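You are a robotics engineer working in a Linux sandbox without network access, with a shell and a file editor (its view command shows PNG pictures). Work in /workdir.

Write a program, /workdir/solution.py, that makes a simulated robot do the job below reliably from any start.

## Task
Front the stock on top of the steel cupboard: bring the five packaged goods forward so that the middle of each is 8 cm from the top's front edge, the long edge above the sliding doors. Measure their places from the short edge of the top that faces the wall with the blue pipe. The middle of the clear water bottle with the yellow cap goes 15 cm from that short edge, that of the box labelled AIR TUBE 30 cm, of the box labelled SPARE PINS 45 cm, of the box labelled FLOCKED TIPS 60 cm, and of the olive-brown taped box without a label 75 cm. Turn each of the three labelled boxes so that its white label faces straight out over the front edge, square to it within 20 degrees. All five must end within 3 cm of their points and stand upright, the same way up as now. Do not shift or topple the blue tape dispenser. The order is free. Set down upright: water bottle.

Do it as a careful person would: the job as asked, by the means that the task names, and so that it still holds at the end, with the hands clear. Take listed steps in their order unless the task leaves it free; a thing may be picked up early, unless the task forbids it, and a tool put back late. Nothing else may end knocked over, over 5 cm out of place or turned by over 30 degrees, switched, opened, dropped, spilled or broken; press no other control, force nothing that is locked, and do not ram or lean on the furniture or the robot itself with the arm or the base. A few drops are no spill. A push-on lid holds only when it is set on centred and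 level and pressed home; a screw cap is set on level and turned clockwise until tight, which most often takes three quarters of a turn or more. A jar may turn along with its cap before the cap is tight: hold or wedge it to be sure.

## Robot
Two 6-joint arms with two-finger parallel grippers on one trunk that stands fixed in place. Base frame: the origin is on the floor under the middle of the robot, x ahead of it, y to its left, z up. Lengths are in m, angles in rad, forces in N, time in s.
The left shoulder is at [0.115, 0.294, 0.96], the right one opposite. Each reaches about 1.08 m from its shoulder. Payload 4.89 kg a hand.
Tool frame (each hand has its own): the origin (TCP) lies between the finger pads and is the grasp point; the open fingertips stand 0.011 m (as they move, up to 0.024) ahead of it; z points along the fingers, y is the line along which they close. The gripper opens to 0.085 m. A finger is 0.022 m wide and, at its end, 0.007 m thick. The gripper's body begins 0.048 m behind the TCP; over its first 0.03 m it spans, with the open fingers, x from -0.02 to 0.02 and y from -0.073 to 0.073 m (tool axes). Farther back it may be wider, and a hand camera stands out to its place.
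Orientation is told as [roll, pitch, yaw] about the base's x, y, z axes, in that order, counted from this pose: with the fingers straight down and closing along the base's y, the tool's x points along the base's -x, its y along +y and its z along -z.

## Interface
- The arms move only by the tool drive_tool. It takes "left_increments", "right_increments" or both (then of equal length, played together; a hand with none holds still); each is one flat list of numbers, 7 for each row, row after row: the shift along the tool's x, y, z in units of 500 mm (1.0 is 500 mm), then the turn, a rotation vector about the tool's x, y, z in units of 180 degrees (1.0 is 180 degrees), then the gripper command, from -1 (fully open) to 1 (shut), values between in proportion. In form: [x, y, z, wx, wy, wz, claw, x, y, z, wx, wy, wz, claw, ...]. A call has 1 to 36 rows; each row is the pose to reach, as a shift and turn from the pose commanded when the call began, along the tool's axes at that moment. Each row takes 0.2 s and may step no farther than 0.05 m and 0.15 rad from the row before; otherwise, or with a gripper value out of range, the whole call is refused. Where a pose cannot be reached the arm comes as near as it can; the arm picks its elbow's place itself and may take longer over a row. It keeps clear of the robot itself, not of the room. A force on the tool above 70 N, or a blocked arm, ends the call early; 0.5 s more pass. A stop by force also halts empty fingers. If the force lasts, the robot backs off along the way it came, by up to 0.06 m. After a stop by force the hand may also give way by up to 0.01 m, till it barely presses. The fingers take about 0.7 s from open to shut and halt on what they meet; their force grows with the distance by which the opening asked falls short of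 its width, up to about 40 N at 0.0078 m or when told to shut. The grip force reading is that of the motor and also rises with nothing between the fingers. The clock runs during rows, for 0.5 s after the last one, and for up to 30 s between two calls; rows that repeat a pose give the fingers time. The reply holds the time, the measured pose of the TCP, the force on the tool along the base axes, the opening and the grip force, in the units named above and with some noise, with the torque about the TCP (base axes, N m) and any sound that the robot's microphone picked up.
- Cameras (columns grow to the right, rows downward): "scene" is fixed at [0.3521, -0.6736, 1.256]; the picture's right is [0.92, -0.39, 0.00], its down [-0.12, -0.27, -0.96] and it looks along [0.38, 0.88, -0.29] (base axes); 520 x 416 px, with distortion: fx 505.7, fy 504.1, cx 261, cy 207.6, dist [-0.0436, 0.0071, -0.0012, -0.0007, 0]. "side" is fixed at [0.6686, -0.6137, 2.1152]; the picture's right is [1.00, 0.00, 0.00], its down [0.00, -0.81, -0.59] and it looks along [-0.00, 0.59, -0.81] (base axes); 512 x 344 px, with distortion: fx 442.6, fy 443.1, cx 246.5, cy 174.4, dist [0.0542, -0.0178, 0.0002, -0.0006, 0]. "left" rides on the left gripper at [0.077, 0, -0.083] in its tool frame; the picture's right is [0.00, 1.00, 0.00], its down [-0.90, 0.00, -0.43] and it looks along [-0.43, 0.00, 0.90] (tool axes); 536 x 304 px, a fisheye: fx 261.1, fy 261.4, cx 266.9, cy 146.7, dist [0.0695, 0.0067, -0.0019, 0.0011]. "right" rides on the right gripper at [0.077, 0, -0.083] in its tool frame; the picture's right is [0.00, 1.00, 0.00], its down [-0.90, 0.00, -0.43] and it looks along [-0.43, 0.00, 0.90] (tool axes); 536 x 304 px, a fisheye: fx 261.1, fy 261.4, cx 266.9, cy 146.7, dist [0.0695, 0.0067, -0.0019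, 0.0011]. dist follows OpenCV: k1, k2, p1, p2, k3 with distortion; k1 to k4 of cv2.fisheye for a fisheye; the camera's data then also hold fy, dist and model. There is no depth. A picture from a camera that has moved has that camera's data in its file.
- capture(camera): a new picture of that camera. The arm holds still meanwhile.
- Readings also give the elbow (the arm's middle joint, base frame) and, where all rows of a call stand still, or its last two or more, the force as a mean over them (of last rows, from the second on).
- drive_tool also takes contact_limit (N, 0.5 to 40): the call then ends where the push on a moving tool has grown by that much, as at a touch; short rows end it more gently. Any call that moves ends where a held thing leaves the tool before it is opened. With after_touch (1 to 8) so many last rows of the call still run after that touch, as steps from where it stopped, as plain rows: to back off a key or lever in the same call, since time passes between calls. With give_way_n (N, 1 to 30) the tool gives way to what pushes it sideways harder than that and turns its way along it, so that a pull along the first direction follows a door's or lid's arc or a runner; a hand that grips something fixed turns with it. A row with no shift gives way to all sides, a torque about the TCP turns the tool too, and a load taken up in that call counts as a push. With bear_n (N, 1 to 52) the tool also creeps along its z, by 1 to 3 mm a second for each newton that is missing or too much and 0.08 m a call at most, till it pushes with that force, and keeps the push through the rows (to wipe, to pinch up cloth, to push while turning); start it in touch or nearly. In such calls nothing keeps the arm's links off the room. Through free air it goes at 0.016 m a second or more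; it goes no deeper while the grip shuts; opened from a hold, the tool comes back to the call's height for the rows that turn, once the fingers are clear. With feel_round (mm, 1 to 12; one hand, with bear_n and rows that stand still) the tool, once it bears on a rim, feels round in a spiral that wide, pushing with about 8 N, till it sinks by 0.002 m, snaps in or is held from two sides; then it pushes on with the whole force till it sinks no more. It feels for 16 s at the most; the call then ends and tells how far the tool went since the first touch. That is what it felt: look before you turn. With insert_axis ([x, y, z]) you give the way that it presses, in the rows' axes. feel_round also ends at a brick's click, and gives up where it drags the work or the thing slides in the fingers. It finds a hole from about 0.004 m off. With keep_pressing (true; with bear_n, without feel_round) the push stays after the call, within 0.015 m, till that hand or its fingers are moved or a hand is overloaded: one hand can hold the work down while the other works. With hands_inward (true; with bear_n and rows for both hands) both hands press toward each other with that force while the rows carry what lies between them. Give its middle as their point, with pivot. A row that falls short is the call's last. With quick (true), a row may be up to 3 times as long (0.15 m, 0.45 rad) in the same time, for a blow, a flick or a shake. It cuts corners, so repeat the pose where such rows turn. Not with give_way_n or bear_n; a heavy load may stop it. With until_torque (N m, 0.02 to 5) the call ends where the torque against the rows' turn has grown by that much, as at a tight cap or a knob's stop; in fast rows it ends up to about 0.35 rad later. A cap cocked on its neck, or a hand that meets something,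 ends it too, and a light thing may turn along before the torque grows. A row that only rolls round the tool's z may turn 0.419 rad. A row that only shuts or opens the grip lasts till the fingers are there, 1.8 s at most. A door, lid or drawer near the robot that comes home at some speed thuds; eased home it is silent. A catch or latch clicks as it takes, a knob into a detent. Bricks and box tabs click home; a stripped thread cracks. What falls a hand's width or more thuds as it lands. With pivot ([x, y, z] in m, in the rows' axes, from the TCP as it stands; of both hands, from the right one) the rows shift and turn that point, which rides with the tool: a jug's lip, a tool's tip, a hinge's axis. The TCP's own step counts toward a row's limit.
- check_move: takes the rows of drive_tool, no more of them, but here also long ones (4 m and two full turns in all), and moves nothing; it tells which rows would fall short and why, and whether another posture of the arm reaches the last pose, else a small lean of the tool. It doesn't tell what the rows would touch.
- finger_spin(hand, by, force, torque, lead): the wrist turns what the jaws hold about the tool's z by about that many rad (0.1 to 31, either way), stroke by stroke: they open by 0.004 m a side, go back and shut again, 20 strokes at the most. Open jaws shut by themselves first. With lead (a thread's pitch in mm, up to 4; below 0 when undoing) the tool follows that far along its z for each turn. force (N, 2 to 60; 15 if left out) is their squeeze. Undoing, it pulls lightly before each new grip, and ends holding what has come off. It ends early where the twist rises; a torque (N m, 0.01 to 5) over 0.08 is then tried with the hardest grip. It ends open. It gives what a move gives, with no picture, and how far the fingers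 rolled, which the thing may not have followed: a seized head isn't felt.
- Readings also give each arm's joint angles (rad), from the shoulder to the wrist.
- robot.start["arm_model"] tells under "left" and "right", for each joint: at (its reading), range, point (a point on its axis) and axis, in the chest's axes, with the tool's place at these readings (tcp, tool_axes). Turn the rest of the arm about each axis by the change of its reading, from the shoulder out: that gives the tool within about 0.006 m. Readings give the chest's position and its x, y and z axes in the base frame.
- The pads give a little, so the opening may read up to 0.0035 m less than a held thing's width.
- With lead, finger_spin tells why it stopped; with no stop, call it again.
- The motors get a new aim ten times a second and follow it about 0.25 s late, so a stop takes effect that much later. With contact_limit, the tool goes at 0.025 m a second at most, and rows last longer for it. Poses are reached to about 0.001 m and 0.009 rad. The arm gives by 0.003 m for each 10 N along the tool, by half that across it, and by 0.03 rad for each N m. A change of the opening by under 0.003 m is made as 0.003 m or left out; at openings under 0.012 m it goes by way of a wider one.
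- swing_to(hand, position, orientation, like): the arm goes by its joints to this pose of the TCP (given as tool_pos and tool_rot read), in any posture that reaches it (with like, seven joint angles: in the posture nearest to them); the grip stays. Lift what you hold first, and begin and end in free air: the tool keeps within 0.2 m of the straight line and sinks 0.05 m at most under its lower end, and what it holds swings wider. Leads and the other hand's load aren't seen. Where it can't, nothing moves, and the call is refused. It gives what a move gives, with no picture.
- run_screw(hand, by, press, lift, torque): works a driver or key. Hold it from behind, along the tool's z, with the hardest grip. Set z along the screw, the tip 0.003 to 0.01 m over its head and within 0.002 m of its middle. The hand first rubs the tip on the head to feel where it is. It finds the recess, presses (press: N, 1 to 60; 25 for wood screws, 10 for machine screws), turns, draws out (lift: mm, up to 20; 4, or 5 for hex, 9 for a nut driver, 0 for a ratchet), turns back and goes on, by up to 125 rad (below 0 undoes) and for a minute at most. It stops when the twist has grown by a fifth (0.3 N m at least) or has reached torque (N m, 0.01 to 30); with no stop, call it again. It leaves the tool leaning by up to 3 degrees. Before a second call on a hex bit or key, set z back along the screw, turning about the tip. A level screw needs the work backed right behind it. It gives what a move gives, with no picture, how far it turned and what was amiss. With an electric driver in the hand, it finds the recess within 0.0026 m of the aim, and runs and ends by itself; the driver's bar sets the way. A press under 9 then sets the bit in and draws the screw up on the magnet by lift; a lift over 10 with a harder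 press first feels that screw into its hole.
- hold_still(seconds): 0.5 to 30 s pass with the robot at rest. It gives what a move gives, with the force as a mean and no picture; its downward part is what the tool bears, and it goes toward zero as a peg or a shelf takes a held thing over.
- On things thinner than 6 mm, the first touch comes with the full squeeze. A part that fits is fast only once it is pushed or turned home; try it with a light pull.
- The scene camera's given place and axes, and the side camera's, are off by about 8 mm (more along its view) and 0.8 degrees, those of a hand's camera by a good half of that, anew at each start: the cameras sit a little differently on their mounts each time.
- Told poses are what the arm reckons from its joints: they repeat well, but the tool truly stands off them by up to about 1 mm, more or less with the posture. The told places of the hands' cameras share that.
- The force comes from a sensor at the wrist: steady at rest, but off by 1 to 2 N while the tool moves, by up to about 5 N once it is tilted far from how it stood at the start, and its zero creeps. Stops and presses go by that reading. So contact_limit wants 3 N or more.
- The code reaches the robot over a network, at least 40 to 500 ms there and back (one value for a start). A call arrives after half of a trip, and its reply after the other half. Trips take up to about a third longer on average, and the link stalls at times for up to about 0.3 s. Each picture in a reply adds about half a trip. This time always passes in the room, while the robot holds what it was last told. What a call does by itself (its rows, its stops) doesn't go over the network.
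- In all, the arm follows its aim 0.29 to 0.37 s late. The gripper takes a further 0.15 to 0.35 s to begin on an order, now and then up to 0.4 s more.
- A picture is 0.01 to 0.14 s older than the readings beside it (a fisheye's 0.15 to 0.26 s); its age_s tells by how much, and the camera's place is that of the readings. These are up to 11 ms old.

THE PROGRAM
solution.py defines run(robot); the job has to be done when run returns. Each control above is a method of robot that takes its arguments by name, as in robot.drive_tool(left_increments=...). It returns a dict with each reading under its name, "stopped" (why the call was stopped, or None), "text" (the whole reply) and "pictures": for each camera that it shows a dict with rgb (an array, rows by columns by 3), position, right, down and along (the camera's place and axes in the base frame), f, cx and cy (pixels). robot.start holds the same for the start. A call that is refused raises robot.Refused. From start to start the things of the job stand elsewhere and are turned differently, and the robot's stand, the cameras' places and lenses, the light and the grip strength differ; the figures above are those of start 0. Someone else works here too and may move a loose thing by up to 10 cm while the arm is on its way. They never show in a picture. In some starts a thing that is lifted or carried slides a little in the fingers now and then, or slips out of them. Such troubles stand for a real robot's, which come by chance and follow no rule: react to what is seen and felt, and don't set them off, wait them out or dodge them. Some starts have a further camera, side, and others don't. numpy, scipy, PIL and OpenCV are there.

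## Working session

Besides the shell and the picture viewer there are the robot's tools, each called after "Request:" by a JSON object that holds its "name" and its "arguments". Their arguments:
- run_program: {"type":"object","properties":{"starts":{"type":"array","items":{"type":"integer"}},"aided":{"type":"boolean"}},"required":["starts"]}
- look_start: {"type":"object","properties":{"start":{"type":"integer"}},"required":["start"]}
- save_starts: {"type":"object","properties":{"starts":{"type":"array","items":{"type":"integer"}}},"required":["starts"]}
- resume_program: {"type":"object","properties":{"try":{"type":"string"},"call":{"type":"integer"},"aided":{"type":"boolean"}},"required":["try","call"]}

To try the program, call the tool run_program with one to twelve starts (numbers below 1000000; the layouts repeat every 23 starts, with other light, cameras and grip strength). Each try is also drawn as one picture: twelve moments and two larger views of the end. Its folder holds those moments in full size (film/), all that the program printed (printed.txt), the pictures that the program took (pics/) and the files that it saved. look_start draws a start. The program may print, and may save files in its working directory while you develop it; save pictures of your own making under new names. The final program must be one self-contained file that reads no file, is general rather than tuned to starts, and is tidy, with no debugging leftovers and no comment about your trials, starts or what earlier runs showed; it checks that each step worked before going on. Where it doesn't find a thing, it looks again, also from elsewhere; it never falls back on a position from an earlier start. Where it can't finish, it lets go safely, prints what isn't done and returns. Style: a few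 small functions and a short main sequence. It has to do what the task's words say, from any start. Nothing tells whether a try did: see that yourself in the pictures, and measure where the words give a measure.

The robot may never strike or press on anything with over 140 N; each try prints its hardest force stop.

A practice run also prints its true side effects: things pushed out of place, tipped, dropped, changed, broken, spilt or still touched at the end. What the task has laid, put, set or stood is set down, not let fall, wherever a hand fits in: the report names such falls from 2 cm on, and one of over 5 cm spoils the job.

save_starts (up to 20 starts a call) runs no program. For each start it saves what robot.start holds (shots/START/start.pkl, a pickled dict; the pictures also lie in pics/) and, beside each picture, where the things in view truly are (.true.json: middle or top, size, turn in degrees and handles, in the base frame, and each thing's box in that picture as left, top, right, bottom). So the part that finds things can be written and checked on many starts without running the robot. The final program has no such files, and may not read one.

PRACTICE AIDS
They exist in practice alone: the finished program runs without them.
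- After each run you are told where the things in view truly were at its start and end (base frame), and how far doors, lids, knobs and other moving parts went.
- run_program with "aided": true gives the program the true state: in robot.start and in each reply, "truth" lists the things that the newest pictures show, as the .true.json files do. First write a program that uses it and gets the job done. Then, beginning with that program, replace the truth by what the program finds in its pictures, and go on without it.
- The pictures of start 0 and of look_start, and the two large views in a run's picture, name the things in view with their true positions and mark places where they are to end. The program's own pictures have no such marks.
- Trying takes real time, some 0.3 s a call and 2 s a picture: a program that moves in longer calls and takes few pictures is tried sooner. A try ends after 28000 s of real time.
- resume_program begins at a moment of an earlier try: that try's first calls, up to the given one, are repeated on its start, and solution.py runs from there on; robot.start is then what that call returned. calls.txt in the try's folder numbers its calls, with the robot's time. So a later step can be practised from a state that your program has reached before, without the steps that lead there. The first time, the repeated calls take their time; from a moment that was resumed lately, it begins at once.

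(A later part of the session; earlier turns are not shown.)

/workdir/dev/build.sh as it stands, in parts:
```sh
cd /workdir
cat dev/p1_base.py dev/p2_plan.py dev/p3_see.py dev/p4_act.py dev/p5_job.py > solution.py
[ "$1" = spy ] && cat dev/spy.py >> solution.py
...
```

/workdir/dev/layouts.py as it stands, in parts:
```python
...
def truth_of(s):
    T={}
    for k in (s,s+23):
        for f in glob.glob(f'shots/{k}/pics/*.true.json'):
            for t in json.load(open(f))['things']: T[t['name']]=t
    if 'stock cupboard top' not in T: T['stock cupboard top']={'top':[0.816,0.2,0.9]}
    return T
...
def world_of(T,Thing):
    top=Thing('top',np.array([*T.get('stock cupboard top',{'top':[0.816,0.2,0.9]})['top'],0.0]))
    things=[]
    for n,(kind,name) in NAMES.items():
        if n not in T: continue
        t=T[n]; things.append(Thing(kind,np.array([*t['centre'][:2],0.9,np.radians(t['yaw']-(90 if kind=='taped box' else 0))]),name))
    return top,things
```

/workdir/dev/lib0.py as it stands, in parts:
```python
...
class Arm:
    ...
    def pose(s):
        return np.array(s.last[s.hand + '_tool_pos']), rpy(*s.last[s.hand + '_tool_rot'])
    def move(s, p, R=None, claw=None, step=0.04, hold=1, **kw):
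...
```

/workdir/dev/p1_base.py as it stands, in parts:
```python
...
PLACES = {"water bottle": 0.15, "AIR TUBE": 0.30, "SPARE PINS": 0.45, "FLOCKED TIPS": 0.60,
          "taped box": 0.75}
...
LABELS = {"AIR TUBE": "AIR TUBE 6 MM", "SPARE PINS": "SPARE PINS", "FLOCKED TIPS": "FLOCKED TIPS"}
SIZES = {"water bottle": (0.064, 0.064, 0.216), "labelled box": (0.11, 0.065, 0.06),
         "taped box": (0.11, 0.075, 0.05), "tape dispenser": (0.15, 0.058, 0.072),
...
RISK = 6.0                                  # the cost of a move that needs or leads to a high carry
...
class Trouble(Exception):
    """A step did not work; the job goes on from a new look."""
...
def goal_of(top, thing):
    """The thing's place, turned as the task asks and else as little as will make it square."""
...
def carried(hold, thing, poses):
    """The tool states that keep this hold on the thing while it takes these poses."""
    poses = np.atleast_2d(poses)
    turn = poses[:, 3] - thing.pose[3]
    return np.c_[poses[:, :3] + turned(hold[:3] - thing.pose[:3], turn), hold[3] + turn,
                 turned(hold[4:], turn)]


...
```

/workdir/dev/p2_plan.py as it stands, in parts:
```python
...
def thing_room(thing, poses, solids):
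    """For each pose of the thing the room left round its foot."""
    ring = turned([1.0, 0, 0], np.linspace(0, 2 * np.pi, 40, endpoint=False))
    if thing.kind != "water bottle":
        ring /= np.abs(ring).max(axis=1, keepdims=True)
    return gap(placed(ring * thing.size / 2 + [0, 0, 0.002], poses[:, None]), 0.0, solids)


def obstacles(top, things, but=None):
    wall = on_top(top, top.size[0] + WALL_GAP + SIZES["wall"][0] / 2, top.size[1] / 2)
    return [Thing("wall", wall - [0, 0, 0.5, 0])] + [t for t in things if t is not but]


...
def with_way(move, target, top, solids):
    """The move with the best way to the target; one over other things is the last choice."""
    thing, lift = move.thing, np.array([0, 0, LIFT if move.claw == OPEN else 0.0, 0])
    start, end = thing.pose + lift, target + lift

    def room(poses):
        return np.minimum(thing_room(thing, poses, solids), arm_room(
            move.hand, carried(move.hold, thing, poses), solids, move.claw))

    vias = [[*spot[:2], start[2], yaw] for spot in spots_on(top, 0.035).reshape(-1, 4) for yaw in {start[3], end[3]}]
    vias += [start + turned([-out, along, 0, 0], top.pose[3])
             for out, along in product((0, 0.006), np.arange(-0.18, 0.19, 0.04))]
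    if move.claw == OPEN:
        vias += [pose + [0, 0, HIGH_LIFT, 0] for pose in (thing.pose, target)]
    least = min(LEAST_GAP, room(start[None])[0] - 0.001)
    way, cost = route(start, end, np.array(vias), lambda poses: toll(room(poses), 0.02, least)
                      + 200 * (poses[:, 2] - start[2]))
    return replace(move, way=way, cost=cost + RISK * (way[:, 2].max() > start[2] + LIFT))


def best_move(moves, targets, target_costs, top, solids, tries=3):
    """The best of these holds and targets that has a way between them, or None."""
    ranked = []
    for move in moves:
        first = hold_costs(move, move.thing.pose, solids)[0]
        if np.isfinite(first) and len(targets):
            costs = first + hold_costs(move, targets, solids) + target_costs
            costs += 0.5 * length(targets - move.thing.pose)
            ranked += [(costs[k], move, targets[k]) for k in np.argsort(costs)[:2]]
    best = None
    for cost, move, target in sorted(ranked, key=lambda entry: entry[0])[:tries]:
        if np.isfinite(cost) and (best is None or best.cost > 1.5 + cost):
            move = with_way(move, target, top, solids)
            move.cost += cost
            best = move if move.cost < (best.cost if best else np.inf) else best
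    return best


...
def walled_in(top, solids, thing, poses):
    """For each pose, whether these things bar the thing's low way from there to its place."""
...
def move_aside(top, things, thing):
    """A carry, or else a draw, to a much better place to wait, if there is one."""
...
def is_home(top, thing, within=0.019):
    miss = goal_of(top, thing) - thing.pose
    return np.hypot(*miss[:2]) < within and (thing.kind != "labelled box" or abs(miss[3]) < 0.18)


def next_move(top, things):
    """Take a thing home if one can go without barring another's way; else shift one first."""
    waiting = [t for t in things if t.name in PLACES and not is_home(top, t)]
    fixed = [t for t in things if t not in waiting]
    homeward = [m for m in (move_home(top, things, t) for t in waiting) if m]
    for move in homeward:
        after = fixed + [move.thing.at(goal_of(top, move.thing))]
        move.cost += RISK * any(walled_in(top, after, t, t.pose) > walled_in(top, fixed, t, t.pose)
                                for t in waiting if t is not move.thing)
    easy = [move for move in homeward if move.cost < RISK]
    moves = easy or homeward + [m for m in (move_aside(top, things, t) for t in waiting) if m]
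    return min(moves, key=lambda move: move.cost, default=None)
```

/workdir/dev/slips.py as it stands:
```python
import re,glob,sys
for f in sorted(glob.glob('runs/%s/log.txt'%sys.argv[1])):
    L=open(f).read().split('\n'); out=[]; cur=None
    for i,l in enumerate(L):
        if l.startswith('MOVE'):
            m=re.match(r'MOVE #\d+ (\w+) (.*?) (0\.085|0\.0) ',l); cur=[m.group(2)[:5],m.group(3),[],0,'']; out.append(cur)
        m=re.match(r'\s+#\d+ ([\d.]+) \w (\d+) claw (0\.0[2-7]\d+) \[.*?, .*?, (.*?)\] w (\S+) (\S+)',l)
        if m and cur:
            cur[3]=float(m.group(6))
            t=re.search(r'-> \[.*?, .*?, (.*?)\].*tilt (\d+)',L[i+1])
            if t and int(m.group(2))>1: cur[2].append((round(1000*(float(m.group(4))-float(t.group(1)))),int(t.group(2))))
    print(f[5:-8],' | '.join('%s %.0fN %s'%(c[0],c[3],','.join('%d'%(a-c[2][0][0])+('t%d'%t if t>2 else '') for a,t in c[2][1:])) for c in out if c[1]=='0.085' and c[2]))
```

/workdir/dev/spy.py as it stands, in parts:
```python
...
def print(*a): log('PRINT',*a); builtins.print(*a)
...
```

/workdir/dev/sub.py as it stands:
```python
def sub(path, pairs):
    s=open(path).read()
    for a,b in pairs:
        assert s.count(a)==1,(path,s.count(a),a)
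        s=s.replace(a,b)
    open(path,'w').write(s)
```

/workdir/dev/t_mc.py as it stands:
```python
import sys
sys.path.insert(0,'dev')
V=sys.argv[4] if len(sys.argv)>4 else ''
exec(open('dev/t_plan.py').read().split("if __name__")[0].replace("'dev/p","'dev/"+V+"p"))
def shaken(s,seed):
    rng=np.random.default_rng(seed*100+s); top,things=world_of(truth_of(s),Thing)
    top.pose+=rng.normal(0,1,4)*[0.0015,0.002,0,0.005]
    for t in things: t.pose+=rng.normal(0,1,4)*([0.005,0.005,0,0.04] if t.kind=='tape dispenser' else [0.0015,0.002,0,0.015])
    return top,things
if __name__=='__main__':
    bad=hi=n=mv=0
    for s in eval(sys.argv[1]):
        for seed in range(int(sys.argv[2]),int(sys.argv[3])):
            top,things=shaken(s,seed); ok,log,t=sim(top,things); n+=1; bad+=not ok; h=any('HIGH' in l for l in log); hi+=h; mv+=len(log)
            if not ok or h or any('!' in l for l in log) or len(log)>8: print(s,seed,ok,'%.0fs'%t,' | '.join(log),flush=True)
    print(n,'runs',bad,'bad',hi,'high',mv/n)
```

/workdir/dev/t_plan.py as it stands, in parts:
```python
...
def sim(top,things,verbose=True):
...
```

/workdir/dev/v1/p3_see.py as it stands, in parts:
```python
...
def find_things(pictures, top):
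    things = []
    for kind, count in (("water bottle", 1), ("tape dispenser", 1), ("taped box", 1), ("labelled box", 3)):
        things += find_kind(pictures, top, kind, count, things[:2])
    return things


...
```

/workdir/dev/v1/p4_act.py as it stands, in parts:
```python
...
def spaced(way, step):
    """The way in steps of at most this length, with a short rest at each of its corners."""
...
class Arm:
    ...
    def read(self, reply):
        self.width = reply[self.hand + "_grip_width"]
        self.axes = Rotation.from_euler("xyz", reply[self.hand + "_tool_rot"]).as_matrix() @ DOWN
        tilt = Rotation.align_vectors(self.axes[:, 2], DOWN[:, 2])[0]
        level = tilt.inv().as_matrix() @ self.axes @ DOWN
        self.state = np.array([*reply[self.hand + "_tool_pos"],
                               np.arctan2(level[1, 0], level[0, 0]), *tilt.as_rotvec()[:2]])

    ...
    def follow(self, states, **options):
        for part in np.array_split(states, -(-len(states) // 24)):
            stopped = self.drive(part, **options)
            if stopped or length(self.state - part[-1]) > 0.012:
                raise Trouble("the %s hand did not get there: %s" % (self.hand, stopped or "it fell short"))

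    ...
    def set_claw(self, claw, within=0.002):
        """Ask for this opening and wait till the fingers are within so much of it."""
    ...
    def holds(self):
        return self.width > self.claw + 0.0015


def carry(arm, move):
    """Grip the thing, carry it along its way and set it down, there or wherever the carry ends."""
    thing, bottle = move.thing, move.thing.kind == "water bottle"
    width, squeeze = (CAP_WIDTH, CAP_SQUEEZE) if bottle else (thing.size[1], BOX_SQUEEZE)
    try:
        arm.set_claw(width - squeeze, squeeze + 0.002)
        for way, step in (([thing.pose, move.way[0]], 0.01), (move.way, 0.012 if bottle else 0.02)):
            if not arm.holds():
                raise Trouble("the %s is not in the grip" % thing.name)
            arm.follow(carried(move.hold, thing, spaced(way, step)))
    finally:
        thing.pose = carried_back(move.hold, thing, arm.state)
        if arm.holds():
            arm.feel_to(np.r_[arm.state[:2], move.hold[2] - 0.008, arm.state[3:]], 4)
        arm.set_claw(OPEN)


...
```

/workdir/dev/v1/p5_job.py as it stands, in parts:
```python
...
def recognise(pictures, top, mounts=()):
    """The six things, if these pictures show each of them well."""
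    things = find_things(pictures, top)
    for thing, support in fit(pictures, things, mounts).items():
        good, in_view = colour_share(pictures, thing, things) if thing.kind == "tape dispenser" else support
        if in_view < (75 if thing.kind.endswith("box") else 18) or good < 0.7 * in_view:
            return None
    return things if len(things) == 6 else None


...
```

```bash
cd /workdir; export OMP_NUM_THREADS=1 OPENBLAS_NUM_THREADS=1; cat > dev/t19.py <<'E'
import sys
sys.path.insert(0,'dev'); sys.argv=sys.argv[:1]
exec(open('dev/t_mc.py').read().split("if __name__=='__main__':\n    bad")[0])
np.set_printoptions(precision=3,suppress=True,linewidth=200)
top,things=shaken(1,11); t0,th0=world_of(truth_of(1),Thing)
print(top.pose-t0.pose,[(a.name,a.pose-b.pose) for a,b in zip(things,th0)])
f=things[3]; print([thing_room(f,f.pose[None],[s])[0] for s in obstacles(top,things,f)])
top,things=shaken(7,0)
for t in things[:2]: t.pose=goal_of(top,t)
f=things[3]
_b=best_move
def best_move(moves,targets,tc,*a):
    m=_b(moves,targets,tc,*a); print(len(targets),targets[:4],tc[:4],m and (m.cost,m.way)); return m
print(move_aside(top,things,f))
E
python dev/t19.py
```

```text
[ 0.    -0.002  0.    -0.002] [('water bottle', array([ 0.002,  0.002,  0.   , -0.015])), ('AIR TUBE', array([0.   , 0.   , 0.   , 0.009])), ('SPARE PINS', array([-0.001, -0.   ,  0.   , -0.016])), ('FLOCKED TIPS', array([-0.   , -0.002,  0.   ,  0.012])), ('taped box', array([-0.001, -0.004,  0.   , -0.003])), ('tape dispenser', array([ 0.002, -0.006,  0.   , -0.003]))]
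[np.float64(-0.000198007268268241), np.float64(0.490649433605698), np.float64(0.38862993879734026), np.float64(0.1910425123294588), np.float64(0.06979867051234467), np.float64(0.012552506344437631)]
0 [] [] None
0 [] [] None
60 [[ 0.799 -0.139  0.9   -2.114]
 [ 0.829 -0.139  0.9   -2.114]
 [ 0.829 -0.109  0.9   -2.114]
 [ 0.859 -0.14   0.9   -2.114]] [6.379 6.371 6.435 6.438] (np.float64(6.972323497526059), array([[ 0.647,  0.015,  0.92 , -2.114],
       [ 0.799, -0.139,  0.92 , -2.114]]))
60 [[ 0.799 -0.139  0.9   -2.114]
 [ 0.829 -0.139  0.9   -2.114]
 [ 0.829 -0.109  0.9   -2.114]
 [ 0.859 -0.14   0.9   -2.114]] [6.779 6.771 6.835 6.838] (np.float64(7.5911069016122354), array([[ 0.647,  0.015,  0.9  , -2.114],
       [ 0.799, -0.139,  0.9  , -2.114]]))
Move(hand='right', thing=Thing(kind='labelled box', pose=array([ 0.647,  0.015,  0.9  , -2.114]), name='FLOCKED TIPS', reading=array([0., 0., 0.]), facing=0.0, failed_holds=[]), hold=array([0.647, 0.015, 0.936, 1.028, 0.   , 0.   ]), claw=0.085, way=array([[ 0.647,  0.015,  0.92 , -2.114],
       [ 0.799, -0.139,  0.92 , -2.114]]), cost=np.float64(6.972323497526059))
```

```bash
cd /workdir; export OMP_NUM_THREADS=1 OPENBLAS_NUM_THREADS=1; python - <<'E'
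import sys; sys.path.insert(0,'dev')
from sub import sub
sub('dev/p2_plan.py',[
('move.cost += RISK * any(walled_in(top, after, t, t.pose) > walled_in(top, fixed, t, t.pose)\n                                for t','move.cost += 2 * RISK * any(walled_in(top, after, t, t.pose) > walled_in(top, fixed, t, t.pose)\n                                    for t'),
('cost=cost + RISK * (way','cost=cost + 2 * RISK * (way'),
('''    for cost, move, target in sorted(ranked, key=lambda entry: entry[0])[:tries]:
        if np.isfinite(cost) and (best is None or best.cost > 1.5 + cost):
''','''    for k, (cost, move, target) in enumerate(sorted(ranked, key=lambda entry: entry[0])[:6 * tries]):
        if np.isfinite(cost) and (best is None or (k < tries and best.cost > 1.5 + cost)):
'''),
])
E
python dev/t_mc.py '[0,7]' 0 10 & python dev/t_mc.py '[1]' 0 25; wait
```

```text
25 runs 0 bad 0 high 7.0
7 4 True 81s wat:l t0.0 r117/211 c0.5 | AIR:l t0.0 r15/48 c0.9 | FLO:l DRAG aside t0.3 r63/56 c2.4 | SPA:l t0.0 r44/46 c12.7 | FLO:l t0.2 r24/28 c1.5 | tap:l DRAG aside t0.6 r13/70 c7.9 | tap:l HIGH t0.0 r33/60 c20.6
20 runs 0 bad 1 high 7.0
```

```bash
cd /workdir; export OMP_NUM_THREADS=1 OPENBLAS_NUM_THREADS=1; cat > dev/t_mc2.py <<'E'
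import sys
sys.path.insert(0,'dev')
exec(open('dev/t_mc.py').read().split("if __name__=='__main__':\n    bad")[0])
_nm=next_move
def next_move(top,things):
    global K
    m=_nm(top,things); K-=1
    if K==0 and m:
        t=m.thing
        for k in range(100):
            a=rng.uniform(0,6.28); p=t.pose+rng.uniform(0.05,0.1)*np.array([np.cos(a),np.sin(a),0,0]); sol=obstacles(top,things,t)
            if thing_room(t,p[None],sol[:1])[0]>0 and thing_room(t,p[None],sol[1:])[0]>0.006 and (np.abs(p-top.pose)[:2]<[0.19,0.41]).all(): t.pose=p; break
        m=_nm(top,things)
    return m
bad=hi=n=mv=0
for s in eval(sys.argv[1]):
    for seed in range(int(sys.argv[2]),int(sys.argv[3])):
        top,things=shaken(s,seed); rng=np.random.default_rng(seed*1000+s); K=rng.integers(1,6)
        ok,log,t=sim(top,things); n+=1; bad+=not ok; h=any('HIGH' in l for l in log); hi+=h; mv+=len(log)
        if not ok or h or any('!' in l for l in log) or len(log)>8: print(s,seed,ok,'%.0fs'%t,' | '.join(log),[(t.name[:5],t.pose.round(3).tolist()) for t in things if t.name not in PLACES or not is_home(top,t)],top.pose[:2],flush=True)
print(n,'runs',bad,'bad',hi,'high',mv/n)
E
(python dev/t_mc2.py 'range(0,23,2)' 0 5; python dev/t_rand.py 0 30 0) > dev/o1.txt 2>&1 & (python dev/t_mc2.py 'range(1,23,2)' 0 5; python dev/t_rand.py 30 60 0) > dev/o2.txt 2>&1; wait; cat dev/o1.txt dev/o2.txt
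```

```text
Still running in the background as job /tmp/bash_jobs.1000/ceb0ec113e20 (pid 4057).
```

```bash
cat /tmp/bash_jobs.1000/ceb0ec113e20/stdout | cut -c1-520
```

```text
60 runs 0 bad 0 high 5.783333333333333
30 of 30 high 2 moves 5.633333333333334
7 4 True 98s wat:l t0.0 r117/211 c0.5 | AIR:l t0.0 r15/48 c0.9 | FLO:l DRAG aside t0.3 r63/56 c2.4 | SPA:l t0.0 r37/46 c12.9 | FLO:l t0.2 r24/28 c1.5 | tap:l DRAG aside t0.6 r13/70 c7.9 | tap:l HIGH t0.0 r33/60 c20.6 [('tape ', [0.863, 0.031, 0.9, -0.696])] [0.81667216 0.2498571 ]
55 runs 0 bad 1 high 5.927272727272728
30 of 30 high 8 moves 5.666666666666667
```

```bash
cd /workdir; python - <<'E'
import sys; sys.path.insert(0,'dev')
from sub import sub
sub('dev/p4_act.py',[
('''    try:
        arm.set_claw(width - squeeze, squeeze + 0.002)
        for way, step in (([thing.pose, move.way[0]], 0.01), (move.way, 0.012 if bottle else 0.02)):
            if not arm.holds():
                raise Trouble("the %s is not in the grip" % thing.name)
            arm.follow(carried(move.hold, thing, spaced(way, step)))
''','''    guard = {"contact_limit": 3} if bottle else {}  # dragged on its foot, the bottle would topple
    try:
        arm.set_claw(width - squeeze, squeeze + 0.002)
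        for way, step, options in (([thing.pose, move.way[0]], 0.01, {}), (move.way, 0.02, guard)):
            if not arm.holds():
                raise Trouble("the %s is not in the grip" % thing.name)
            arm.follow(carried(move.hold, thing, spaced(way, step)), **options)
''')])
sub('dev/p5_job.py',[
('''    things = find_things(pictures, top)
''','''    things = find_things(pictures, top)
    if len(things) < sum(COUNTS.values()):
        return None
'''),
('return things if len(things) == 6 else None','return things')])
sub('dev/p3_see.py',[('''(("water bottle", 1), ("tape dispenser", 1), ("taped box", 1), ("labelled box", 3)):''','COUNTS.items():')])
sub('dev/p1_base.py',[('SIZES = {','COUNTS = {"water bottle": 1, "tape dispenser": 1, "taped box": 1, "labelled box": 3}\nSIZES = {')])
E
sh dev/build.sh spy
```

```text
1097 solution.py
```

Request:
{"name": "run_program", "arguments": {"starts": [23,24,27,30,44,45,46,47,53,32,33,39], "aided": true}}

```text
start 23: the program ran to its end; ended at 540 s after 246 calls; force stops 0; side effects: none; picture: runs/012_start23/film.png
truly, at the start (base frame, m): water bottle middle [0.885, 0.555, 1.006], turned -63.0 degrees; stock cupboard top top [0.766, 0.25, 0.9], turned -90.0 degrees; box of air tube middle [0.868, 0.324, 0.93], turned -125.0 degrees; box of spare pins middle [0.71, 0.251, 0.93], turned -55.0 degrees; box of flocked tips middle [0.943, -0.018, 0.93], turned -119.0 degrees; small taped box middle [0.884, 0.19, 0.925], turned 0.0 degrees; tape dispenser middle [0.773, 0.037, 0.936], turned -142.0 degrees; lid middle [0.885, 0.555, 1.11], turned -63.0 degrees
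truly, at the end (base frame, m): water bottle middle [0.618, 0.552, 1.006], turned -64.0 degrees; stock cupboard top top [0.766, 0.25, 0.9], turned -90.0 degrees; box of air tube middle [0.618, 0.402, 0.93], turned -90.0 degrees; box of spare pins middle [0.62, 0.25, 0.93], turned -89.0 degrees; box of flocked tips middle [0.62, 0.103, 0.93], turned -89.0 degrees; small taped box middle [0.622, -0.049, 0.925], turned 1.0 degrees; tape dispenser middle [0.773, 0.037, 0.936], turned -142.0 degrees; lid middle [0.618, 0.552, 1.11], turned -64.0 degrees
Looking again: the SPARE PINS has moved.
Done: all five goods are fronted.

start 24: the program ran to its end; ended at 479 s after 225 calls; force stops 0; side effects: none; picture: runs/012_start24/film.png
truly, at the start (base frame, m): water bottle middle [0.628, 0.364, 1.006], turned -70.0 degrees; stock cupboard top top [0.816, 0.15, 0.9], turned -90.0 degrees; box of air tube middle [0.828, 0.403, 0.93], turned -125.0 degrees; box of spare pins middle [0.806, 0.157, 0.93], turned -55.0 degrees; box of flocked tips middle [0.994, -0.073, 0.93], turned -120.0 degrees; small taped box middle [0.998, 0.118, 0.925], turned 0.0 degrees; tape dispenser middle [0.887, -0.105, 0.936], turned -92.0 degrees; lid middle [0.628, 0.364, 1.11], turned -70.0 degrees
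truly, at the end (base frame, m): water bottle middle [0.671, 0.452, 1.006], turned -70.0 degrees; stock cupboard top top [0.816, 0.15, 0.9], turned -90.0 degrees; box of air tube middle [0.67, 0.303, 0.93], turned -90.0 degrees; box of spare pins middle [0.67, 0.151, 0.93], turned -90.0 degrees; box of flocked tips middle [0.67, 0.002, 0.93], turned -90.0 degrees; small taped box middle [0.67, -0.149, 0.925], turned 0.0 degrees; tape dispenser middle [0.887, -0.105, 0.936], turned -92.0 degrees; lid middle [0.671, 0.452, 1.11], turned -70.0 degrees
truly, parts that move: left stock cupboard sliding door slides from 0 (shut) to 290 (open) mm: 0 at the start, 0 to 0 on the way, 0 at the end; right stock cupboard sliding door slides from 0 (shut) to 290 (open) mm: 0 at the start, 0 to 0 on the way, 0 at the end
Done: all five goods are fronted.

start 27: the program ran to its end; ended at 350 s after 150 calls; force stops 0; side effects: none; picture: runs/012_start27/film.png
truly, at the start (base frame, m): water bottle middle [0.968, 0.521, 1.006], turned 180.0 degrees; stock cupboard top top [0.816, 0.15, 0.9], turned -90.0 degrees; box of air tube middle [0.972, 0.365, 0.93], turned -125.0 degrees; box of spare pins middle [0.703, 0.07, 0.93], turned -55.0 degrees; box of flocked tips middle [0.846, 0.043, 0.93], turned -120.0 degrees; small taped box middle [0.82, 0.2, 0.925], turned 0.0 degrees; tape dispenser middle [0.89, -0.202, 0.936], turned 32.0 degrees
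truly, at the end (base frame, m): water bottle middle [0.668, 0.449, 1.006], turned 179.0 degrees; stock cupboard top top [0.816, 0.15, 0.9], turned -90.0 degrees; box of air tube middle [0.672, 0.3, 0.93], turned -90.0 degrees; box of spare pins middle [0.671, 0.152, 0.93], turned -90.0 degrees; box of flocked tips middle [0.673, -0.002, 0.93], turned -90.0 degrees; small taped box middle [0.672, -0.15, 0.925], turned 0.0 degrees; tape dispenser middle [0.89, -0.202, 0.936], turned 32.0 degrees; lid middle [0.668, 0.449, 1.11], turned 179.0 degrees
truly, parts that move: right stock cupboard sliding door slides from 0 (shut) to 290 (open) mm: 0 at the start, 0 to 0 on the way, 0 at the end; left stock cupboard sliding door slides from 0 (shut) to 290 (open) mm: 0 at the start, 0 to 0 on the way, 0 at the end
Done: all five goods are fronted.

start 30: the program ran to its end; ended at 360 s after 157 calls; force stops 0; side effects: none; picture: runs/012_start30/film.png
truly, at the start (base frame, m): water bottle middle [0.71, 0.644, 1.006], turned -55.0 degrees; stock cupboard top top [0.816, 0.25, 0.9], turned -90.0 degrees; box of air tube middle [0.887, 0.476, 0.93], turned -125.0 degrees; box of spare pins middle [0.827, 0.318, 0.93], turned -55.0 degrees; box of flocked tips middle [0.649, 0.016, 0.93], turned -120.0 degrees; small taped box middle [1.007, 0.176, 0.925], turned 0.0 degrees; tape dispenser middle [0.86, 0.046, 0.936], turned -41.0 degrees; lid middle [0.71, 0.644, 1.11], turned -55.0 degrees
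truly, at the end (base frame, m): water bottle middle [0.669, 0.55, 1.006], turned -55.0 degrees; stock cupboard top top [0.816, 0.25, 0.9], turned -90.0 degrees; box of air tube middle [0.67, 0.4, 0.93], turned -90.0 degrees; box of spare pins middle [0.67, 0.25, 0.93], turned -90.0 degrees; box of flocked tips middle [0.671, 0.1, 0.93], turned -90.0 degrees; small taped box middle [0.671, -0.049, 0.925], turned 0.0 degrees; tape dispenser middle [0.86, 0.046, 0.936], turned -41.0 degrees; lid middle [0.669, 0.55, 1.11], turned -55.0 degrees
truly, parts that move: left stock cupboard sliding door slides from 0 (shut) to 290 (open) mm: 0 at the start, 0 to 0 on the way, 0 at the end; right stock cupboard sliding door slides from 0 (shut) to 290 (open) mm: 0 at the start, 0 to 0 on the way, 0 at the end
Done: all five goods are fronted.

start 44: the program ran to its end; ended at 355 s after 154 calls; force stops 0; side effects: none; picture: runs/012_start44/film.png
truly, at the start (base frame, m): water bottle middle [0.699, 0.395, 1.006], turned 43.0 degrees; box of air tube middle [0.833, 0.41, 0.93], turned -125.0 degrees; box of spare pins middle [0.991, 0.373, 0.93], turned -55.0 degrees; box of flocked tips middle [0.735, -0.081, 0.93], turned -120.0 degrees; small taped box middle [0.793, 0.204, 0.925], turned 0.0 degrees; tape dispenser middle [0.959, -0.187, 0.936], turned -133.0 degrees; lid middle [0.699, 0.395, 1.11], turned 43.0 degrees
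truly, at the end (base frame, m): water bottle middle [0.668, 0.502, 1.006], turned 43.0 degrees; stock cupboard top top [0.816, 0.2, 0.9], turned -90.0 degrees; box of air tube middle [0.668, 0.352, 0.93], turned -90.0 degrees; box of spare pins middle [0.67, 0.2, 0.93], turned -89.0 degrees; box of flocked tips middle [0.672, 0.036, 0.93], turned -90.0 degrees; small taped box middle [0.673, -0.098, 0.925], turned 1.0 degrees; tape dispenser middle [0.959, -0.187, 0.936], turned -133.0 degrees; lid middle [0.668, 0.502, 1.11], turned 43.0 degrees
truly, parts that move: right stock cupboard sliding door slides from 0 (shut) to 290 (open) mm: 0 at the start, 0 to 0 on the way, 0 at the end; left stock cupboard sliding door slides from 0 (shut) to 290 (open) mm: 0 at the start, 0 to 0 on the way, 0 at the end
Looking again: the taped box has moved.
Done: all five goods are fronted.

start 45: the program ran to its end; ended at 282 s after 133 calls; force stops 0; side effects: none; picture: runs/012_start45/film.png
truly, at the start (base frame, m): water bottle middle [0.715, 0.435, 1.006], turned 20.0 degrees; stock cupboard top top [0.766, 0.25, 0.9], turned -90.0 degrees; box of air tube middle [0.935, 0.584, 0.93], turned -125.0 degrees; box of spare pins middle [0.728, 0.247, 0.93], turned -55.0 degrees; box of flocked tips middle [0.704, 0.083, 0.93], turned -120.0 degrees; small taped box middle [0.962, 0.076, 0.925], turned 0.0 degrees; tape dispenser middle [0.946, -0.087, 0.936], turned -75.0 degrees; lid middle [0.715, 0.435, 1.11], turned 20.0 degrees
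truly, at the end (base frame, m): water bottle middle [0.618, 0.549, 1.006], turned 20.0 degrees; stock cupboard top top [0.766, 0.25, 0.9], turned -90.0 degrees; box of air tube middle [0.621, 0.4, 0.93], turned -90.0 degrees; box of spare pins middle [0.622, 0.249, 0.93], turned -90.0 degrees; box of flocked tips middle [0.623, 0.099, 0.93], turned -89.0 degrees; small taped box middle [0.625, -0.049, 0.925], turned 1.0 degrees; tape dispenser middle [0.946, -0.087, 0.936], turned -75.0 degrees; lid middle [0.618, 0.549, 1.11], turned 20.0 degrees
truly, parts that move: right stock cupboard sliding door slides from 0 (shut) to 290 (open) mm: 0 at the start, 0 to 0 on the way, 0 at the end; left stock cupboard sliding door slides from 0 (shut) to 290 (open) mm: 0 at the start, 0 to 0 on the way, 0 at the end
Done: all five goods are fronted.

start 46: the program ran to its end; ended at 322 s after 156 calls; force stops 0; side effects: none; picture: runs/012_start46/film.png
truly, at the start (base frame, m): water bottle middle [0.885, 0.555, 1.006], turned -63.0 degrees; stock cupboard top top [0.766, 0.25, 0.9], turned -90.0 degrees; box of air tube middle [0.868, 0.324, 0.93], turned -125.0 degrees; box of spare pins middle [0.71, 0.251, 0.93], turned -55.0 degrees; box of flocked tips middle [0.943, -0.018, 0.93], turned -119.0 degrees; small taped box middle [0.884, 0.19, 0.925], turned 0.0 degrees; tape dispenser middle [0.773, 0.037, 0.936], turned -142.0 degrees
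truly, at the end (base frame, m): water bottle middle [0.621, 0.551, 1.006], turned -63.0 degrees; stock cupboard top top [0.766, 0.25, 0.9], turned -90.0 degrees; box of air tube middle [0.622, 0.401, 0.93], turned -90.0 degrees; box of spare pins middle [0.622, 0.249, 0.93], turned -90.0 degrees; box of flocked tips middle [0.622, 0.101, 0.93], turned -90.0 degrees; small taped box middle [0.623, -0.051, 0.925], turned 0.0 degrees; tape dispenser middle [0.773, 0.037, 0.936], turned -142.0 degrees; lid middle [0.621, 0.551, 1.11], turned -63.0 degrees
truly, parts that move: left stock cupboard sliding door slides from 0 (shut) to 290 (open) mm: 0 at the start, 0 to 0 on the way, 0 at the end; right stock cupboard sliding door slides from 0 (shut) to 290 (open) mm: 0 at the start, 0 to 0 on the way, 0 at the end
Done: all five goods are fronted.

start 47: the program ran to its end; ended at 608 s after 281 calls; force stops 0; side effects: none; picture: runs/012_start47/film.png
truly, at the start (base frame, m): water bottle middle [0.628, 0.364, 1.006], turned -70.0 degrees; box of air tube middle [0.828, 0.403, 0.93], turned -125.0 degrees; box of spare pins middle [0.806, 0.157, 0.93], turned -55.0 degrees; box of flocked tips middle [0.994, -0.073, 0.93], turned -120.0 degrees; small taped box middle [0.998, 0.118, 0.925], turned 0.0 degrees; tape dispenser middle [0.887, -0.105, 0.936], turned -92.0 degrees; lid middle [0.628, 0.364, 1.11], turned -70.0 degrees
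truly, at the end (base frame, m): water bottle middle [0.672, 0.448, 1.006], turned -69.0 degrees; stock cupboard top top [0.816, 0.15, 0.9], turned -90.0 degrees; box of air tube middle [0.671, 0.3, 0.93], turned -90.0 degrees; box of spare pins middle [0.67, 0.148, 0.93], turned -90.0 degrees; box of flocked tips middle [0.67, -0.002, 0.93], turned -90.0 degrees; small taped box middle [0.67, -0.15, 0.925], turned 0.0 degrees; tape dispenser middle [0.887, -0.105, 0.936], turned -92.0 degrees; lid middle [0.672, 0.448, 1.11], turned -69.0 degrees
truly, parts that move: left stock cupboard sliding door slides from 0 (shut) to 290 (open) mm: 0 at the start, 0 to 0 on the way, 0 at the end; right stock cupboard sliding door slides from 0 (shut) to 290 (open) mm: 0 at the start, 0 to 0 on the way, 0 at the end
Looking again: the taped box has moved.
Done: all five goods are fronted.

start 53: the program ran to its end; ended at 369 s after 170 calls; force stops 0; side effects: none; picture: runs/012_start53/film.png
truly, at the start (base frame, m): water bottle middle [0.71, 0.644, 1.006], turned -55.0 degrees; stock cupboard top top [0.816, 0.25, 0.9], turned -90.0 degrees; box of air tube middle [0.887, 0.476, 0.93], turned -125.0 degrees; box of spare pins middle [0.827, 0.318, 0.93], turned -55.0 degrees; box of flocked tips middle [0.649, 0.016, 0.93], turned -120.0 degrees; small taped box middle [1.007, 0.176, 0.925], turned 0.0 degrees; tape dispenser middle [0.86, 0.046, 0.936], turned -41.0 degrees; lid middle [0.71, 0.644, 1.11], turned -55.0 degrees
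truly, at the end (base frame, m): water bottle middle [0.668, 0.549, 1.006], turned -54.0 degrees; stock cupboard top top [0.816, 0.25, 0.9], turned -90.0 degrees; box of air tube middle [0.669, 0.402, 0.93], turned -90.0 degrees; box of spare pins middle [0.67, 0.248, 0.93], turned -90.0 degrees; box of flocked tips middle [0.67, 0.099, 0.93], turned -90.0 degrees; small taped box middle [0.67, -0.05, 0.925], turned 0.0 degrees; tape dispenser middle [0.86, 0.046, 0.936], turned -41.0 degrees; lid middle [0.668, 0.549, 1.11], turned -54.0 degrees
truly, parts that move: left stock cupboard sliding door slides from 0 (shut) to 290 (open) mm: 0 at the start, 0 to 0 on the way, 0 at the end; right stock cupboard sliding door slides from 0 (shut) to 290 (open) mm: 0 at the start, 0 to 0 on the way, 0 at the end
Done: all five goods are fronted.

start 32: the program ran to its end; ended at 277 s after 142 calls; force stops 0; side effects: none; picture: runs/012_start32/film.png
truly, at the start (base frame, m): water bottle middle [0.787, 0.512, 1.006], turned 132.0 degrees; stock cupboard top top [0.766, 0.15, 0.9], turned -90.0 degrees; box of air tube middle [0.899, 0.329, 0.93], turned -125.0 degrees; box of spare pins middle [0.939, 0.114, 0.93], turned -55.0 degrees; box of flocked tips middle [0.61, -0.101, 0.93], turned -120.0 degrees; small taped box middle [0.949, -0.075, 0.925], turned 0.0 degrees; tape dispenser middle [0.852, -0.257, 0.936], turned 3.0 degrees; lid middle [0.787, 0.512, 1.11], turned 131.0 degrees
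truly, at the end (base frame, m): water bottle middle [0.619, 0.451, 1.006], turned 134.0 degrees; stock cupboard top top [0.766, 0.15, 0.9], turned -90.0 degrees; box of air tube middle [0.622, 0.316, 0.93], turned -90.0 degrees; box of spare pins middle [0.623, 0.15, 0.93], turned -90.0 degrees; box of flocked tips middle [0.623, -0.001, 0.93], turned -90.0 degrees; small taped box middle [0.622, -0.152, 0.925], turned 0.0 degrees; tape dispenser middle [0.852, -0.257, 0.936], turned 3.0 degrees; lid middle [0.619, 0.451, 1.11], turned 134.0 degrees
truly, parts that move: right stock cupboard sliding door slides from 0 (shut) to 290 (open) mm: 0 at the start, 0 to 0 on the way, 0 at the end; left stock cupboard sliding door slides from 0 (shut) to 290 (open) mm: 0 at the start, 0 to 0 on the way, 0 at the end
Done: all five goods are fronted.

start 33: the program ran to its end; ended at 270 s after 123 calls; force stops 0; side effects: none; picture: runs/012_start33/film.png
truly, at the start (base frame, m): water bottle middle [0.899, 0.523, 1.006], turned 66.0 degrees; box of air tube middle [0.75, 0.357, 0.93], turned -125.0 degrees; box of spare pins middle [0.794, 0.173, 0.93], turned -55.0 degrees; box of flocked tips middle [0.886, -0.041, 0.93], turned -120.0 degrees; small taped box middle [0.922, 0.191, 0.925], turned 0.0 degrees; tape dispenser middle [0.868, -0.193, 0.936], turned -47.0 degrees
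truly, at the end (base frame, m): water bottle middle [0.663, 0.499, 1.006], turned 66.0 degrees; stock cupboard top top [0.816, 0.2, 0.9], turned -90.0 degrees; box of air tube middle [0.668, 0.349, 0.93], turned -90.0 degrees; box of spare pins middle [0.67, 0.2, 0.93], turned -89.0 degrees; box of flocked tips middle [0.671, 0.051, 0.93], turned -90.0 degrees; small taped box middle [0.674, -0.102, 0.925], turned 0.0 degrees; tape dispenser middle [0.868, -0.193, 0.936], turned -47.0 degrees; lid middle [0.663, 0.499, 1.11], turned 66.0 degrees
truly, parts that move: left stock cupboard sliding door slides from 0 (shut) to 290 (open) mm: 0 at the start, 0 to 0 on the way, 0 at the end; right stock cupboard sliding door slides from 0 (shut) to 290 (open) mm: 0 at the start, 0 to 0 on the way, 0 at the end
Done: all five goods are fronted.

start 39: the program ran to its end; ended at 286 s after 131 calls; force stops 0; side effects: none; picture: runs/012_start39/film.png
truly, at the start (base frame, m): water bottle middle [0.952, 0.554, 1.006], turned -150.0 degrees; stock cupboard top top [0.766, 0.25, 0.9], turned -90.0 degrees; box of air tube middle [0.935, 0.412, 0.93], turned -125.0 degrees; box of spare pins middle [0.799, 0.286, 0.93], turned -55.0 degrees; box of flocked tips middle [0.776, 0.006, 0.93], turned -120.0 degrees; small taped box middle [0.904, 0.111, 0.925], turned 0.0 degrees; tape dispenser middle [0.865, -0.107, 0.936], turned -1.0 degrees
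truly, at the end (base frame, m): water bottle middle [0.611, 0.548, 1.006], turned -148.0 degrees; stock cupboard top top [0.766, 0.25, 0.9], turned -90.0 degrees; box of air tube middle [0.618, 0.402, 0.93], turned -89.0 degrees; box of spare pins middle [0.62, 0.25, 0.93], turned -90.0 degrees; box of flocked tips middle [0.621, 0.101, 0.93], turned -90.0 degrees; small taped box middle [0.624, -0.052, 0.925], turned 0.0 degrees; tape dispenser middle [0.865, -0.107, 0.936], turned -1.0 degrees; lid middle [0.611, 0.548, 1.11], turned -148.0 degrees
Done: all five goods are fronted.
```

```bash
cd /workdir; python dev/slips.py '012*'; for s in 23 47; do echo == $s; grep "^SURVEY\|^MOVE\|^PRINT\|^real" runs/012_start$s/log.txt | cut -c1-210; done
```

```text
012_start23 water 26N 0,0 | AIR T 13N 1,0 | SPARE 12N 0,0 | taped 11N -1,0,0 | taped 12N -1,0 | FLOCK 13N 1,1
012_start24 water 27N 0,0 | SPARE 12N 19 | AIR T 13N -1,-1 | taped 11N 0,0 | FLOCK 12N 1,1
012_start27 SPARE 12N 0,0 | FLOCK 12N -1,0 | water 24N 0,-1 | taped 10N -1,0,0 | AIR T 12N 0,0
012_start30 water 20N 0,0 | AIR T 10N 0,0 | FLOCK 10N 4,3 | SPARE 10N 7,7 | FLOCK 10N 0,0 | taped 7N 0,-1
012_start32 FLOCK 17N 0,1 | water 32N 0,0 | AIR T 17N 21 | SPARE 18N 0,0,0 | taped 14N 1,0
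012_start33 AIR T 13N 0,0 | SPARE 13N 1,0 | water 34N 0,-1 | FLOCK 16N -1,-1 | taped 12N -1,-1
012_start39 SPARE 15N -1,-1 | FLOCK 15N 0,-1 | water 32N 0,0 | taped 12N 0,0 | AIR T 15N 0,0
012_start44 water 27N 0,0 | FLOCK 15N 21 | AIR T 14N 1,0 | taped 12N 1,0,0 | SPARE 15N 0,0
012_start45 FLOCK 13N -1,-1 | water 27N -1,-1 | SPARE 13N 1,0 | AIR T 12N 0,0,0 | taped 10N 1,0
012_start46 SPARE 7N 0,0 | water 16N 1,0 | AIR T 8N 0,0 | taped 8N -1,-1,0 | taped 8N 0,-1 | FLOCK 8N 0,-1
012_start47 water 20N 1,0 | SPARE 10N 20 | AIR T 10N 0,1 | taped 9N 16 | FLOCK 10N -1,0
012_start53 water 21N 0,0 | AIR T 10N 1,0 | FLOCK 10N 0,0 | SPARE 10N 0,0 | FLOCK 10N 20 | FLOCK 10N 0,0 | taped 10N 1,1
== 23
SURVEY #25 11 pics water b 2.4,1.8,0 | tape di 4.3,1.4,-1 | taped b 0.1,1.7,1 | SPARE P -1.4,0.0,0 | AIR TUB -0.1,0.5,-0 | FLOCKED 0.2,0.7,1 read True
MOVE #25 left SPARE PINS 0.085 [ 0.709  0.251  0.936 -0.959 -0.     0.   ] [[0.709, 0.251, 0.92, -0.959], [0.619, 0.251, 0.92, -1.561]] cpu 6
PRINT Looking again: the SPARE PINS has moved.
SURVEY #49 9 pics water b 2.1,1.5,0 | tape di 4.3,1.4,-1 | taped b -0.1,1.3,1 | SPARE P -1.0,-0.0,-0 | AIR TUB -1.1,0.1,-0 | FLOCKED 0.5,-0.3,-0 read True
MOVE #49 left water bottle 0.085 [ 0.887  0.557  1.104  0.164  0.049 -0.296] [[0.887, 0.557, 0.92, 0.01], [0.616, 0.551, 0.92, 0.01]] cpu 15
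SURVEY #82 9 pics water b -2.9,2.6,0 | tape di 4.3,1.4,-1 | taped b -0.2,1.2,1 | SPARE P -1.0,-0.1,-0 | AIR TUB -1.3,0.2,-0 | FLOCKED 0.5,-0.2,-0 read True
MOVE #82 left AIR TUBE 0.085 [0.867 0.324 0.936 0.956 0.    0.   ] [[0.867, 0.324, 0.92, -2.186], [0.878, 0.363, 0.92, -2.186], [0.808, 0.433, 0.92, -1.561], [0.618, 0.401, 0.92, -1.561]] cpu 24
SURVEY #115 9 pics water b -2.7,2.4,0 | tape di 4.3,1.4,-1 | taped b 0.1,0.8,1 | AIR TUB -2.4,0.9,-0 | SPARE P -1.3,-0.4,-0 | FLOCKED 0.4,-0.3,-0 read True
MOVE #115 left SPARE PINS 0.085 [ 0.773  0.272  0.936 -1.014 -0.     0.   ] [[0.773, 0.272, 0.92, -1.014], [0.619, 0.251, 0.92, -1.561]] cpu 33
SURVEY #148 9 pics water b -2.5,2.8,0 | tape di 4.3,1.4,-1 | taped b 0.5,0.3,0 | AIR TUB -2.5,0.8,-0 | SPARE P -1.7,0.7,0 | FLOCKED 0.4,-0.1,-0 read True
MOVE #148 left taped box 0.085 [ 0.885  0.19   0.929  1.573 -0.25  -0.001] [[0.885, 0.19, 0.92, -1.568], [0.878, 0.25, 0.92, -1.568], [0.601, 0.081, 0.92, -1.568], [0.603, -0.139, 0.92, -1.568]] cpu 45
SURVEY #182 9 pics water b -2.8,2.7,0 | tape di 4.3,1.4,-1 | taped b -0.3,-1.6,1 | AIR TUB -2.5,0.7,0 | SPARE P -1.6,0.8,1 | FLOCKED 1.0,-0.1,-0 read True
MOVE #182 left FLOCKED TIPS 0.0 [ 0.954 -0.015  0.987  0.34  -0.244 -0.493] [[0.944, -0.018, 0.9, -2.081], [0.917, -0.021, 0.9, -2.081], [0.937, 0.122, 0.9, -2.081], [0.87, 0.223, 0.9, -2.081]] cpu 56
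SURVEY #200 2 pics water b -3.0,2.3,0 | tape di 4.3,1.4,-1 | taped b -0.7,-3.2,2 | SPARE P -2.5,0.6,1 | AIR TUB -3.4,1.0,0 | FLOCKED -1.0,0.6,-0 read True
MOVE #200 left taped box 0.085 [ 0.603 -0.142  0.926 -1.535 -0.     0.   ] [[0.603, -0.142, 0.92, -1.535], [0.622, -0.049, 0.92, -1.561]] cpu 57
SURVEY #217 2 pics water b -2.7,2.6,0 | tape di 4.3,1.4,-1 | taped b -0.9,-2.5,2 | SPARE P -2.3,0.5,0 | AIR TUB -3.2,1.0,0 | FLOCKED -1.0,0.7,-0 read True
MOVE #217 left FLOCKED TIPS 0.085 [0.871 0.22  0.936 1.162 0.    0.   ] [[0.871, 0.22, 0.92, -1.98], [0.809, 0.258, 0.92, -1.98], [0.671, 0.116, 0.92, -1.98], [0.621, 0.101, 0.92, -1.561]] cpu 59
SURVEY #245 7 pics water b -3.2,2.3,0 | tape di 4.3,1.4,-1 | taped b -1.1,-0.2,1 | FLOCKED -1.5,-0.6,-0 | AIR TUB -2.8,0.6,-0 | SPARE P -2.1,0.6,0 read True
PRINT Done: all five goods are fronted.
real 1007.3310766220093 calls 246 pics 89
== 47
SURVEY #25 11 pics water b -1.0,-0.2,0 | tape di 3.9,-2.8,-0 | taped b 0.8,-1.2,0 | SPARE P -0.6,-1.6,0 | AIR TUB -0.4,-0.4,-0 | FLOCKED 0.2,-1.7,0 read False
MOVE #25 left water bottle 0.085 [ 0.627  0.364  1.104 -0.099 -0.     0.   ] [[0.627, 0.364, 0.92, 0.01], [0.67, 0.448, 0.92, 0.01]] cpu 4
SURVEY #57 9 pics water b -1.0,-0.2,0 | tape di 3.9,-2.8,-0 | taped b 0.9,-1.4,-0 | SPARE P -0.6,-1.7,0 | AIR TUB -0.4,-0.6,-0 | FLOCKED 0.4,-2.1,0 read True
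MOVE #57 left SPARE PINS 0.085 [ 0.805  0.155  0.936 -0.958 -0.     0.   ] [[0.805, 0.155, 0.92, -0.958], [0.67, 0.148, 0.92, -1.571]] cpu 11
SURVEY #90 9 pics water b -0.9,-0.1,0 | tape di 3.9,-2.8,-0 | taped b 1.2,-1.3,-0 | SPARE P -1.0,-1.0,0 | AIR TUB -0.5,-0.7,-0 | FLOCKED 0.3,-1.9,-0 read True
MOVE #90 left AIR TUBE 0.085 [0.828 0.402 0.936 0.957 0.    0.   ] [[0.828, 0.402, 0.92, -2.184], [0.67, 0.298, 0.92, -1.571]] cpu 17
SURVEY #123 9 pics water b -1.1,-0.2,0 | tape di 3.9,-2.8,-0 | taped b 0.9,-1.6,-0 | AIR TUB -1.8,-1.2,0 | SPARE P -1.2,-0.9,0 | FLOCKED 0.2,-2.0,0 read True
MOVE #123 left taped box 0.0 [ 1.006  0.117  0.976 -0.313 -0.169 -0.523] [[0.999, 0.116, 0.9, -1.576], [0.83, 0.118, 0.9, -1.576]] cpu 27
SURVEY #154 9 pics water b -0.9,-0.1,0 | tape di 3.9,-2.8,-0 | taped b 0.2,-1.0,0 | SPARE P -1.1,-0.8,0 | AIR TUB -1.6,-1.3,0 | FLOCKED 0.5,-1.9,-0 read True
MOVE #154 left taped box 0.085 [ 0.838  0.117  0.926 -1.566 -0.     0.   ] [[0.838, 0.117, 0.92, -1.566], [0.67, -0.152, 0.92, -1.571]] cpu 33
PRINT Looking again: the taped box has moved.
SURVEY #179 9 pics water b -0.8,-0.2,0 | tape di 3.9,-2.8,-0 | taped b 0.2,-1.5,0 | SPARE P -1.0,-0.8,0 | AIR TUB -1.4,-1.2,0 | FLOCKED 0.5,-2.0,-0 read True
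MOVE #179 left taped box 0.0 [ 0.923  0.147  0.976  0.189  0.056 -0.295] [[0.91, 0.147, 0.9, -1.563], [0.86, 0.178, 0.9, -1.563]] cpu 42
SURVEY #210 9 pics water b -0.7,-0.1,0 | tape di 3.9,-2.8,-0 | taped b -0.0,-0.8,0 | SPARE P -0.9,-0.9,0 | AIR TUB -1.5,-1.3,0 | FLOCKED 0.3,-2.0,-0 read True
MOVE #210 left taped box 0.085 [ 0.864  0.175  0.926 -1.547 -0.     0.   ] [[0.864, 0.175, 0.92, -1.547], [0.67, -0.152, 0.92, -1.571]] cpu 48
SURVEY #244 9 pics water b -1.1,-0.1,0 | tape di 3.9,-2.8,-0 | taped b 0.1,-2.1,0 | AIR TUB -1.7,-1.0,0 | SPARE P -1.0,-0.7,0 | FLOCKED 0.3,-1.7,-0 read True
MOVE #244 right FLOCKED TIPS 0.0 [ 1.001 -0.076  0.986  0.354  0.191 -0.516] [[0.994, -0.075, 0.9, -2.099], [0.988, -0.055, 0.9, -2.099], [0.965, 0.013, 0.9, -2.099], [0.83, 0.118, 0.9, -2.099]] cpu 57
SURVEY #262 2 pics water b 0.4,2.0,0 | tape di 3.9,-2.8,-0 | taped b -0.1,-1.1,0 | SPARE P -1.4,-0.4,0 | FLOCKED -0.8,-1.2,0 | AIR TUB -1.2,-0.5,-0 read True
MOVE #262 left FLOCKED TIPS 0.085 [0.844 0.105 0.936 1.468 0.    0.   ] [[0.844, 0.105, 0.92, -1.674], [0.755, 0.013, 0.92, -1.571], [0.67, -0.002, 0.92, -1.571]] cpu 58
SURVEY #280 2 pics water b -1.4,-0.7,0 | tape di 3.9,-2.8,-0 | taped b 0.4,-3.4,1 | AIR TUB -2.3,-1.5,0 | SPARE P -1.3,-1.6,-0 | FLOCKED -0.1,-2.9,1 read True
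PRINT Done: all five goods are fronted.
real 1050.547513961792 calls 281 pics 101
```

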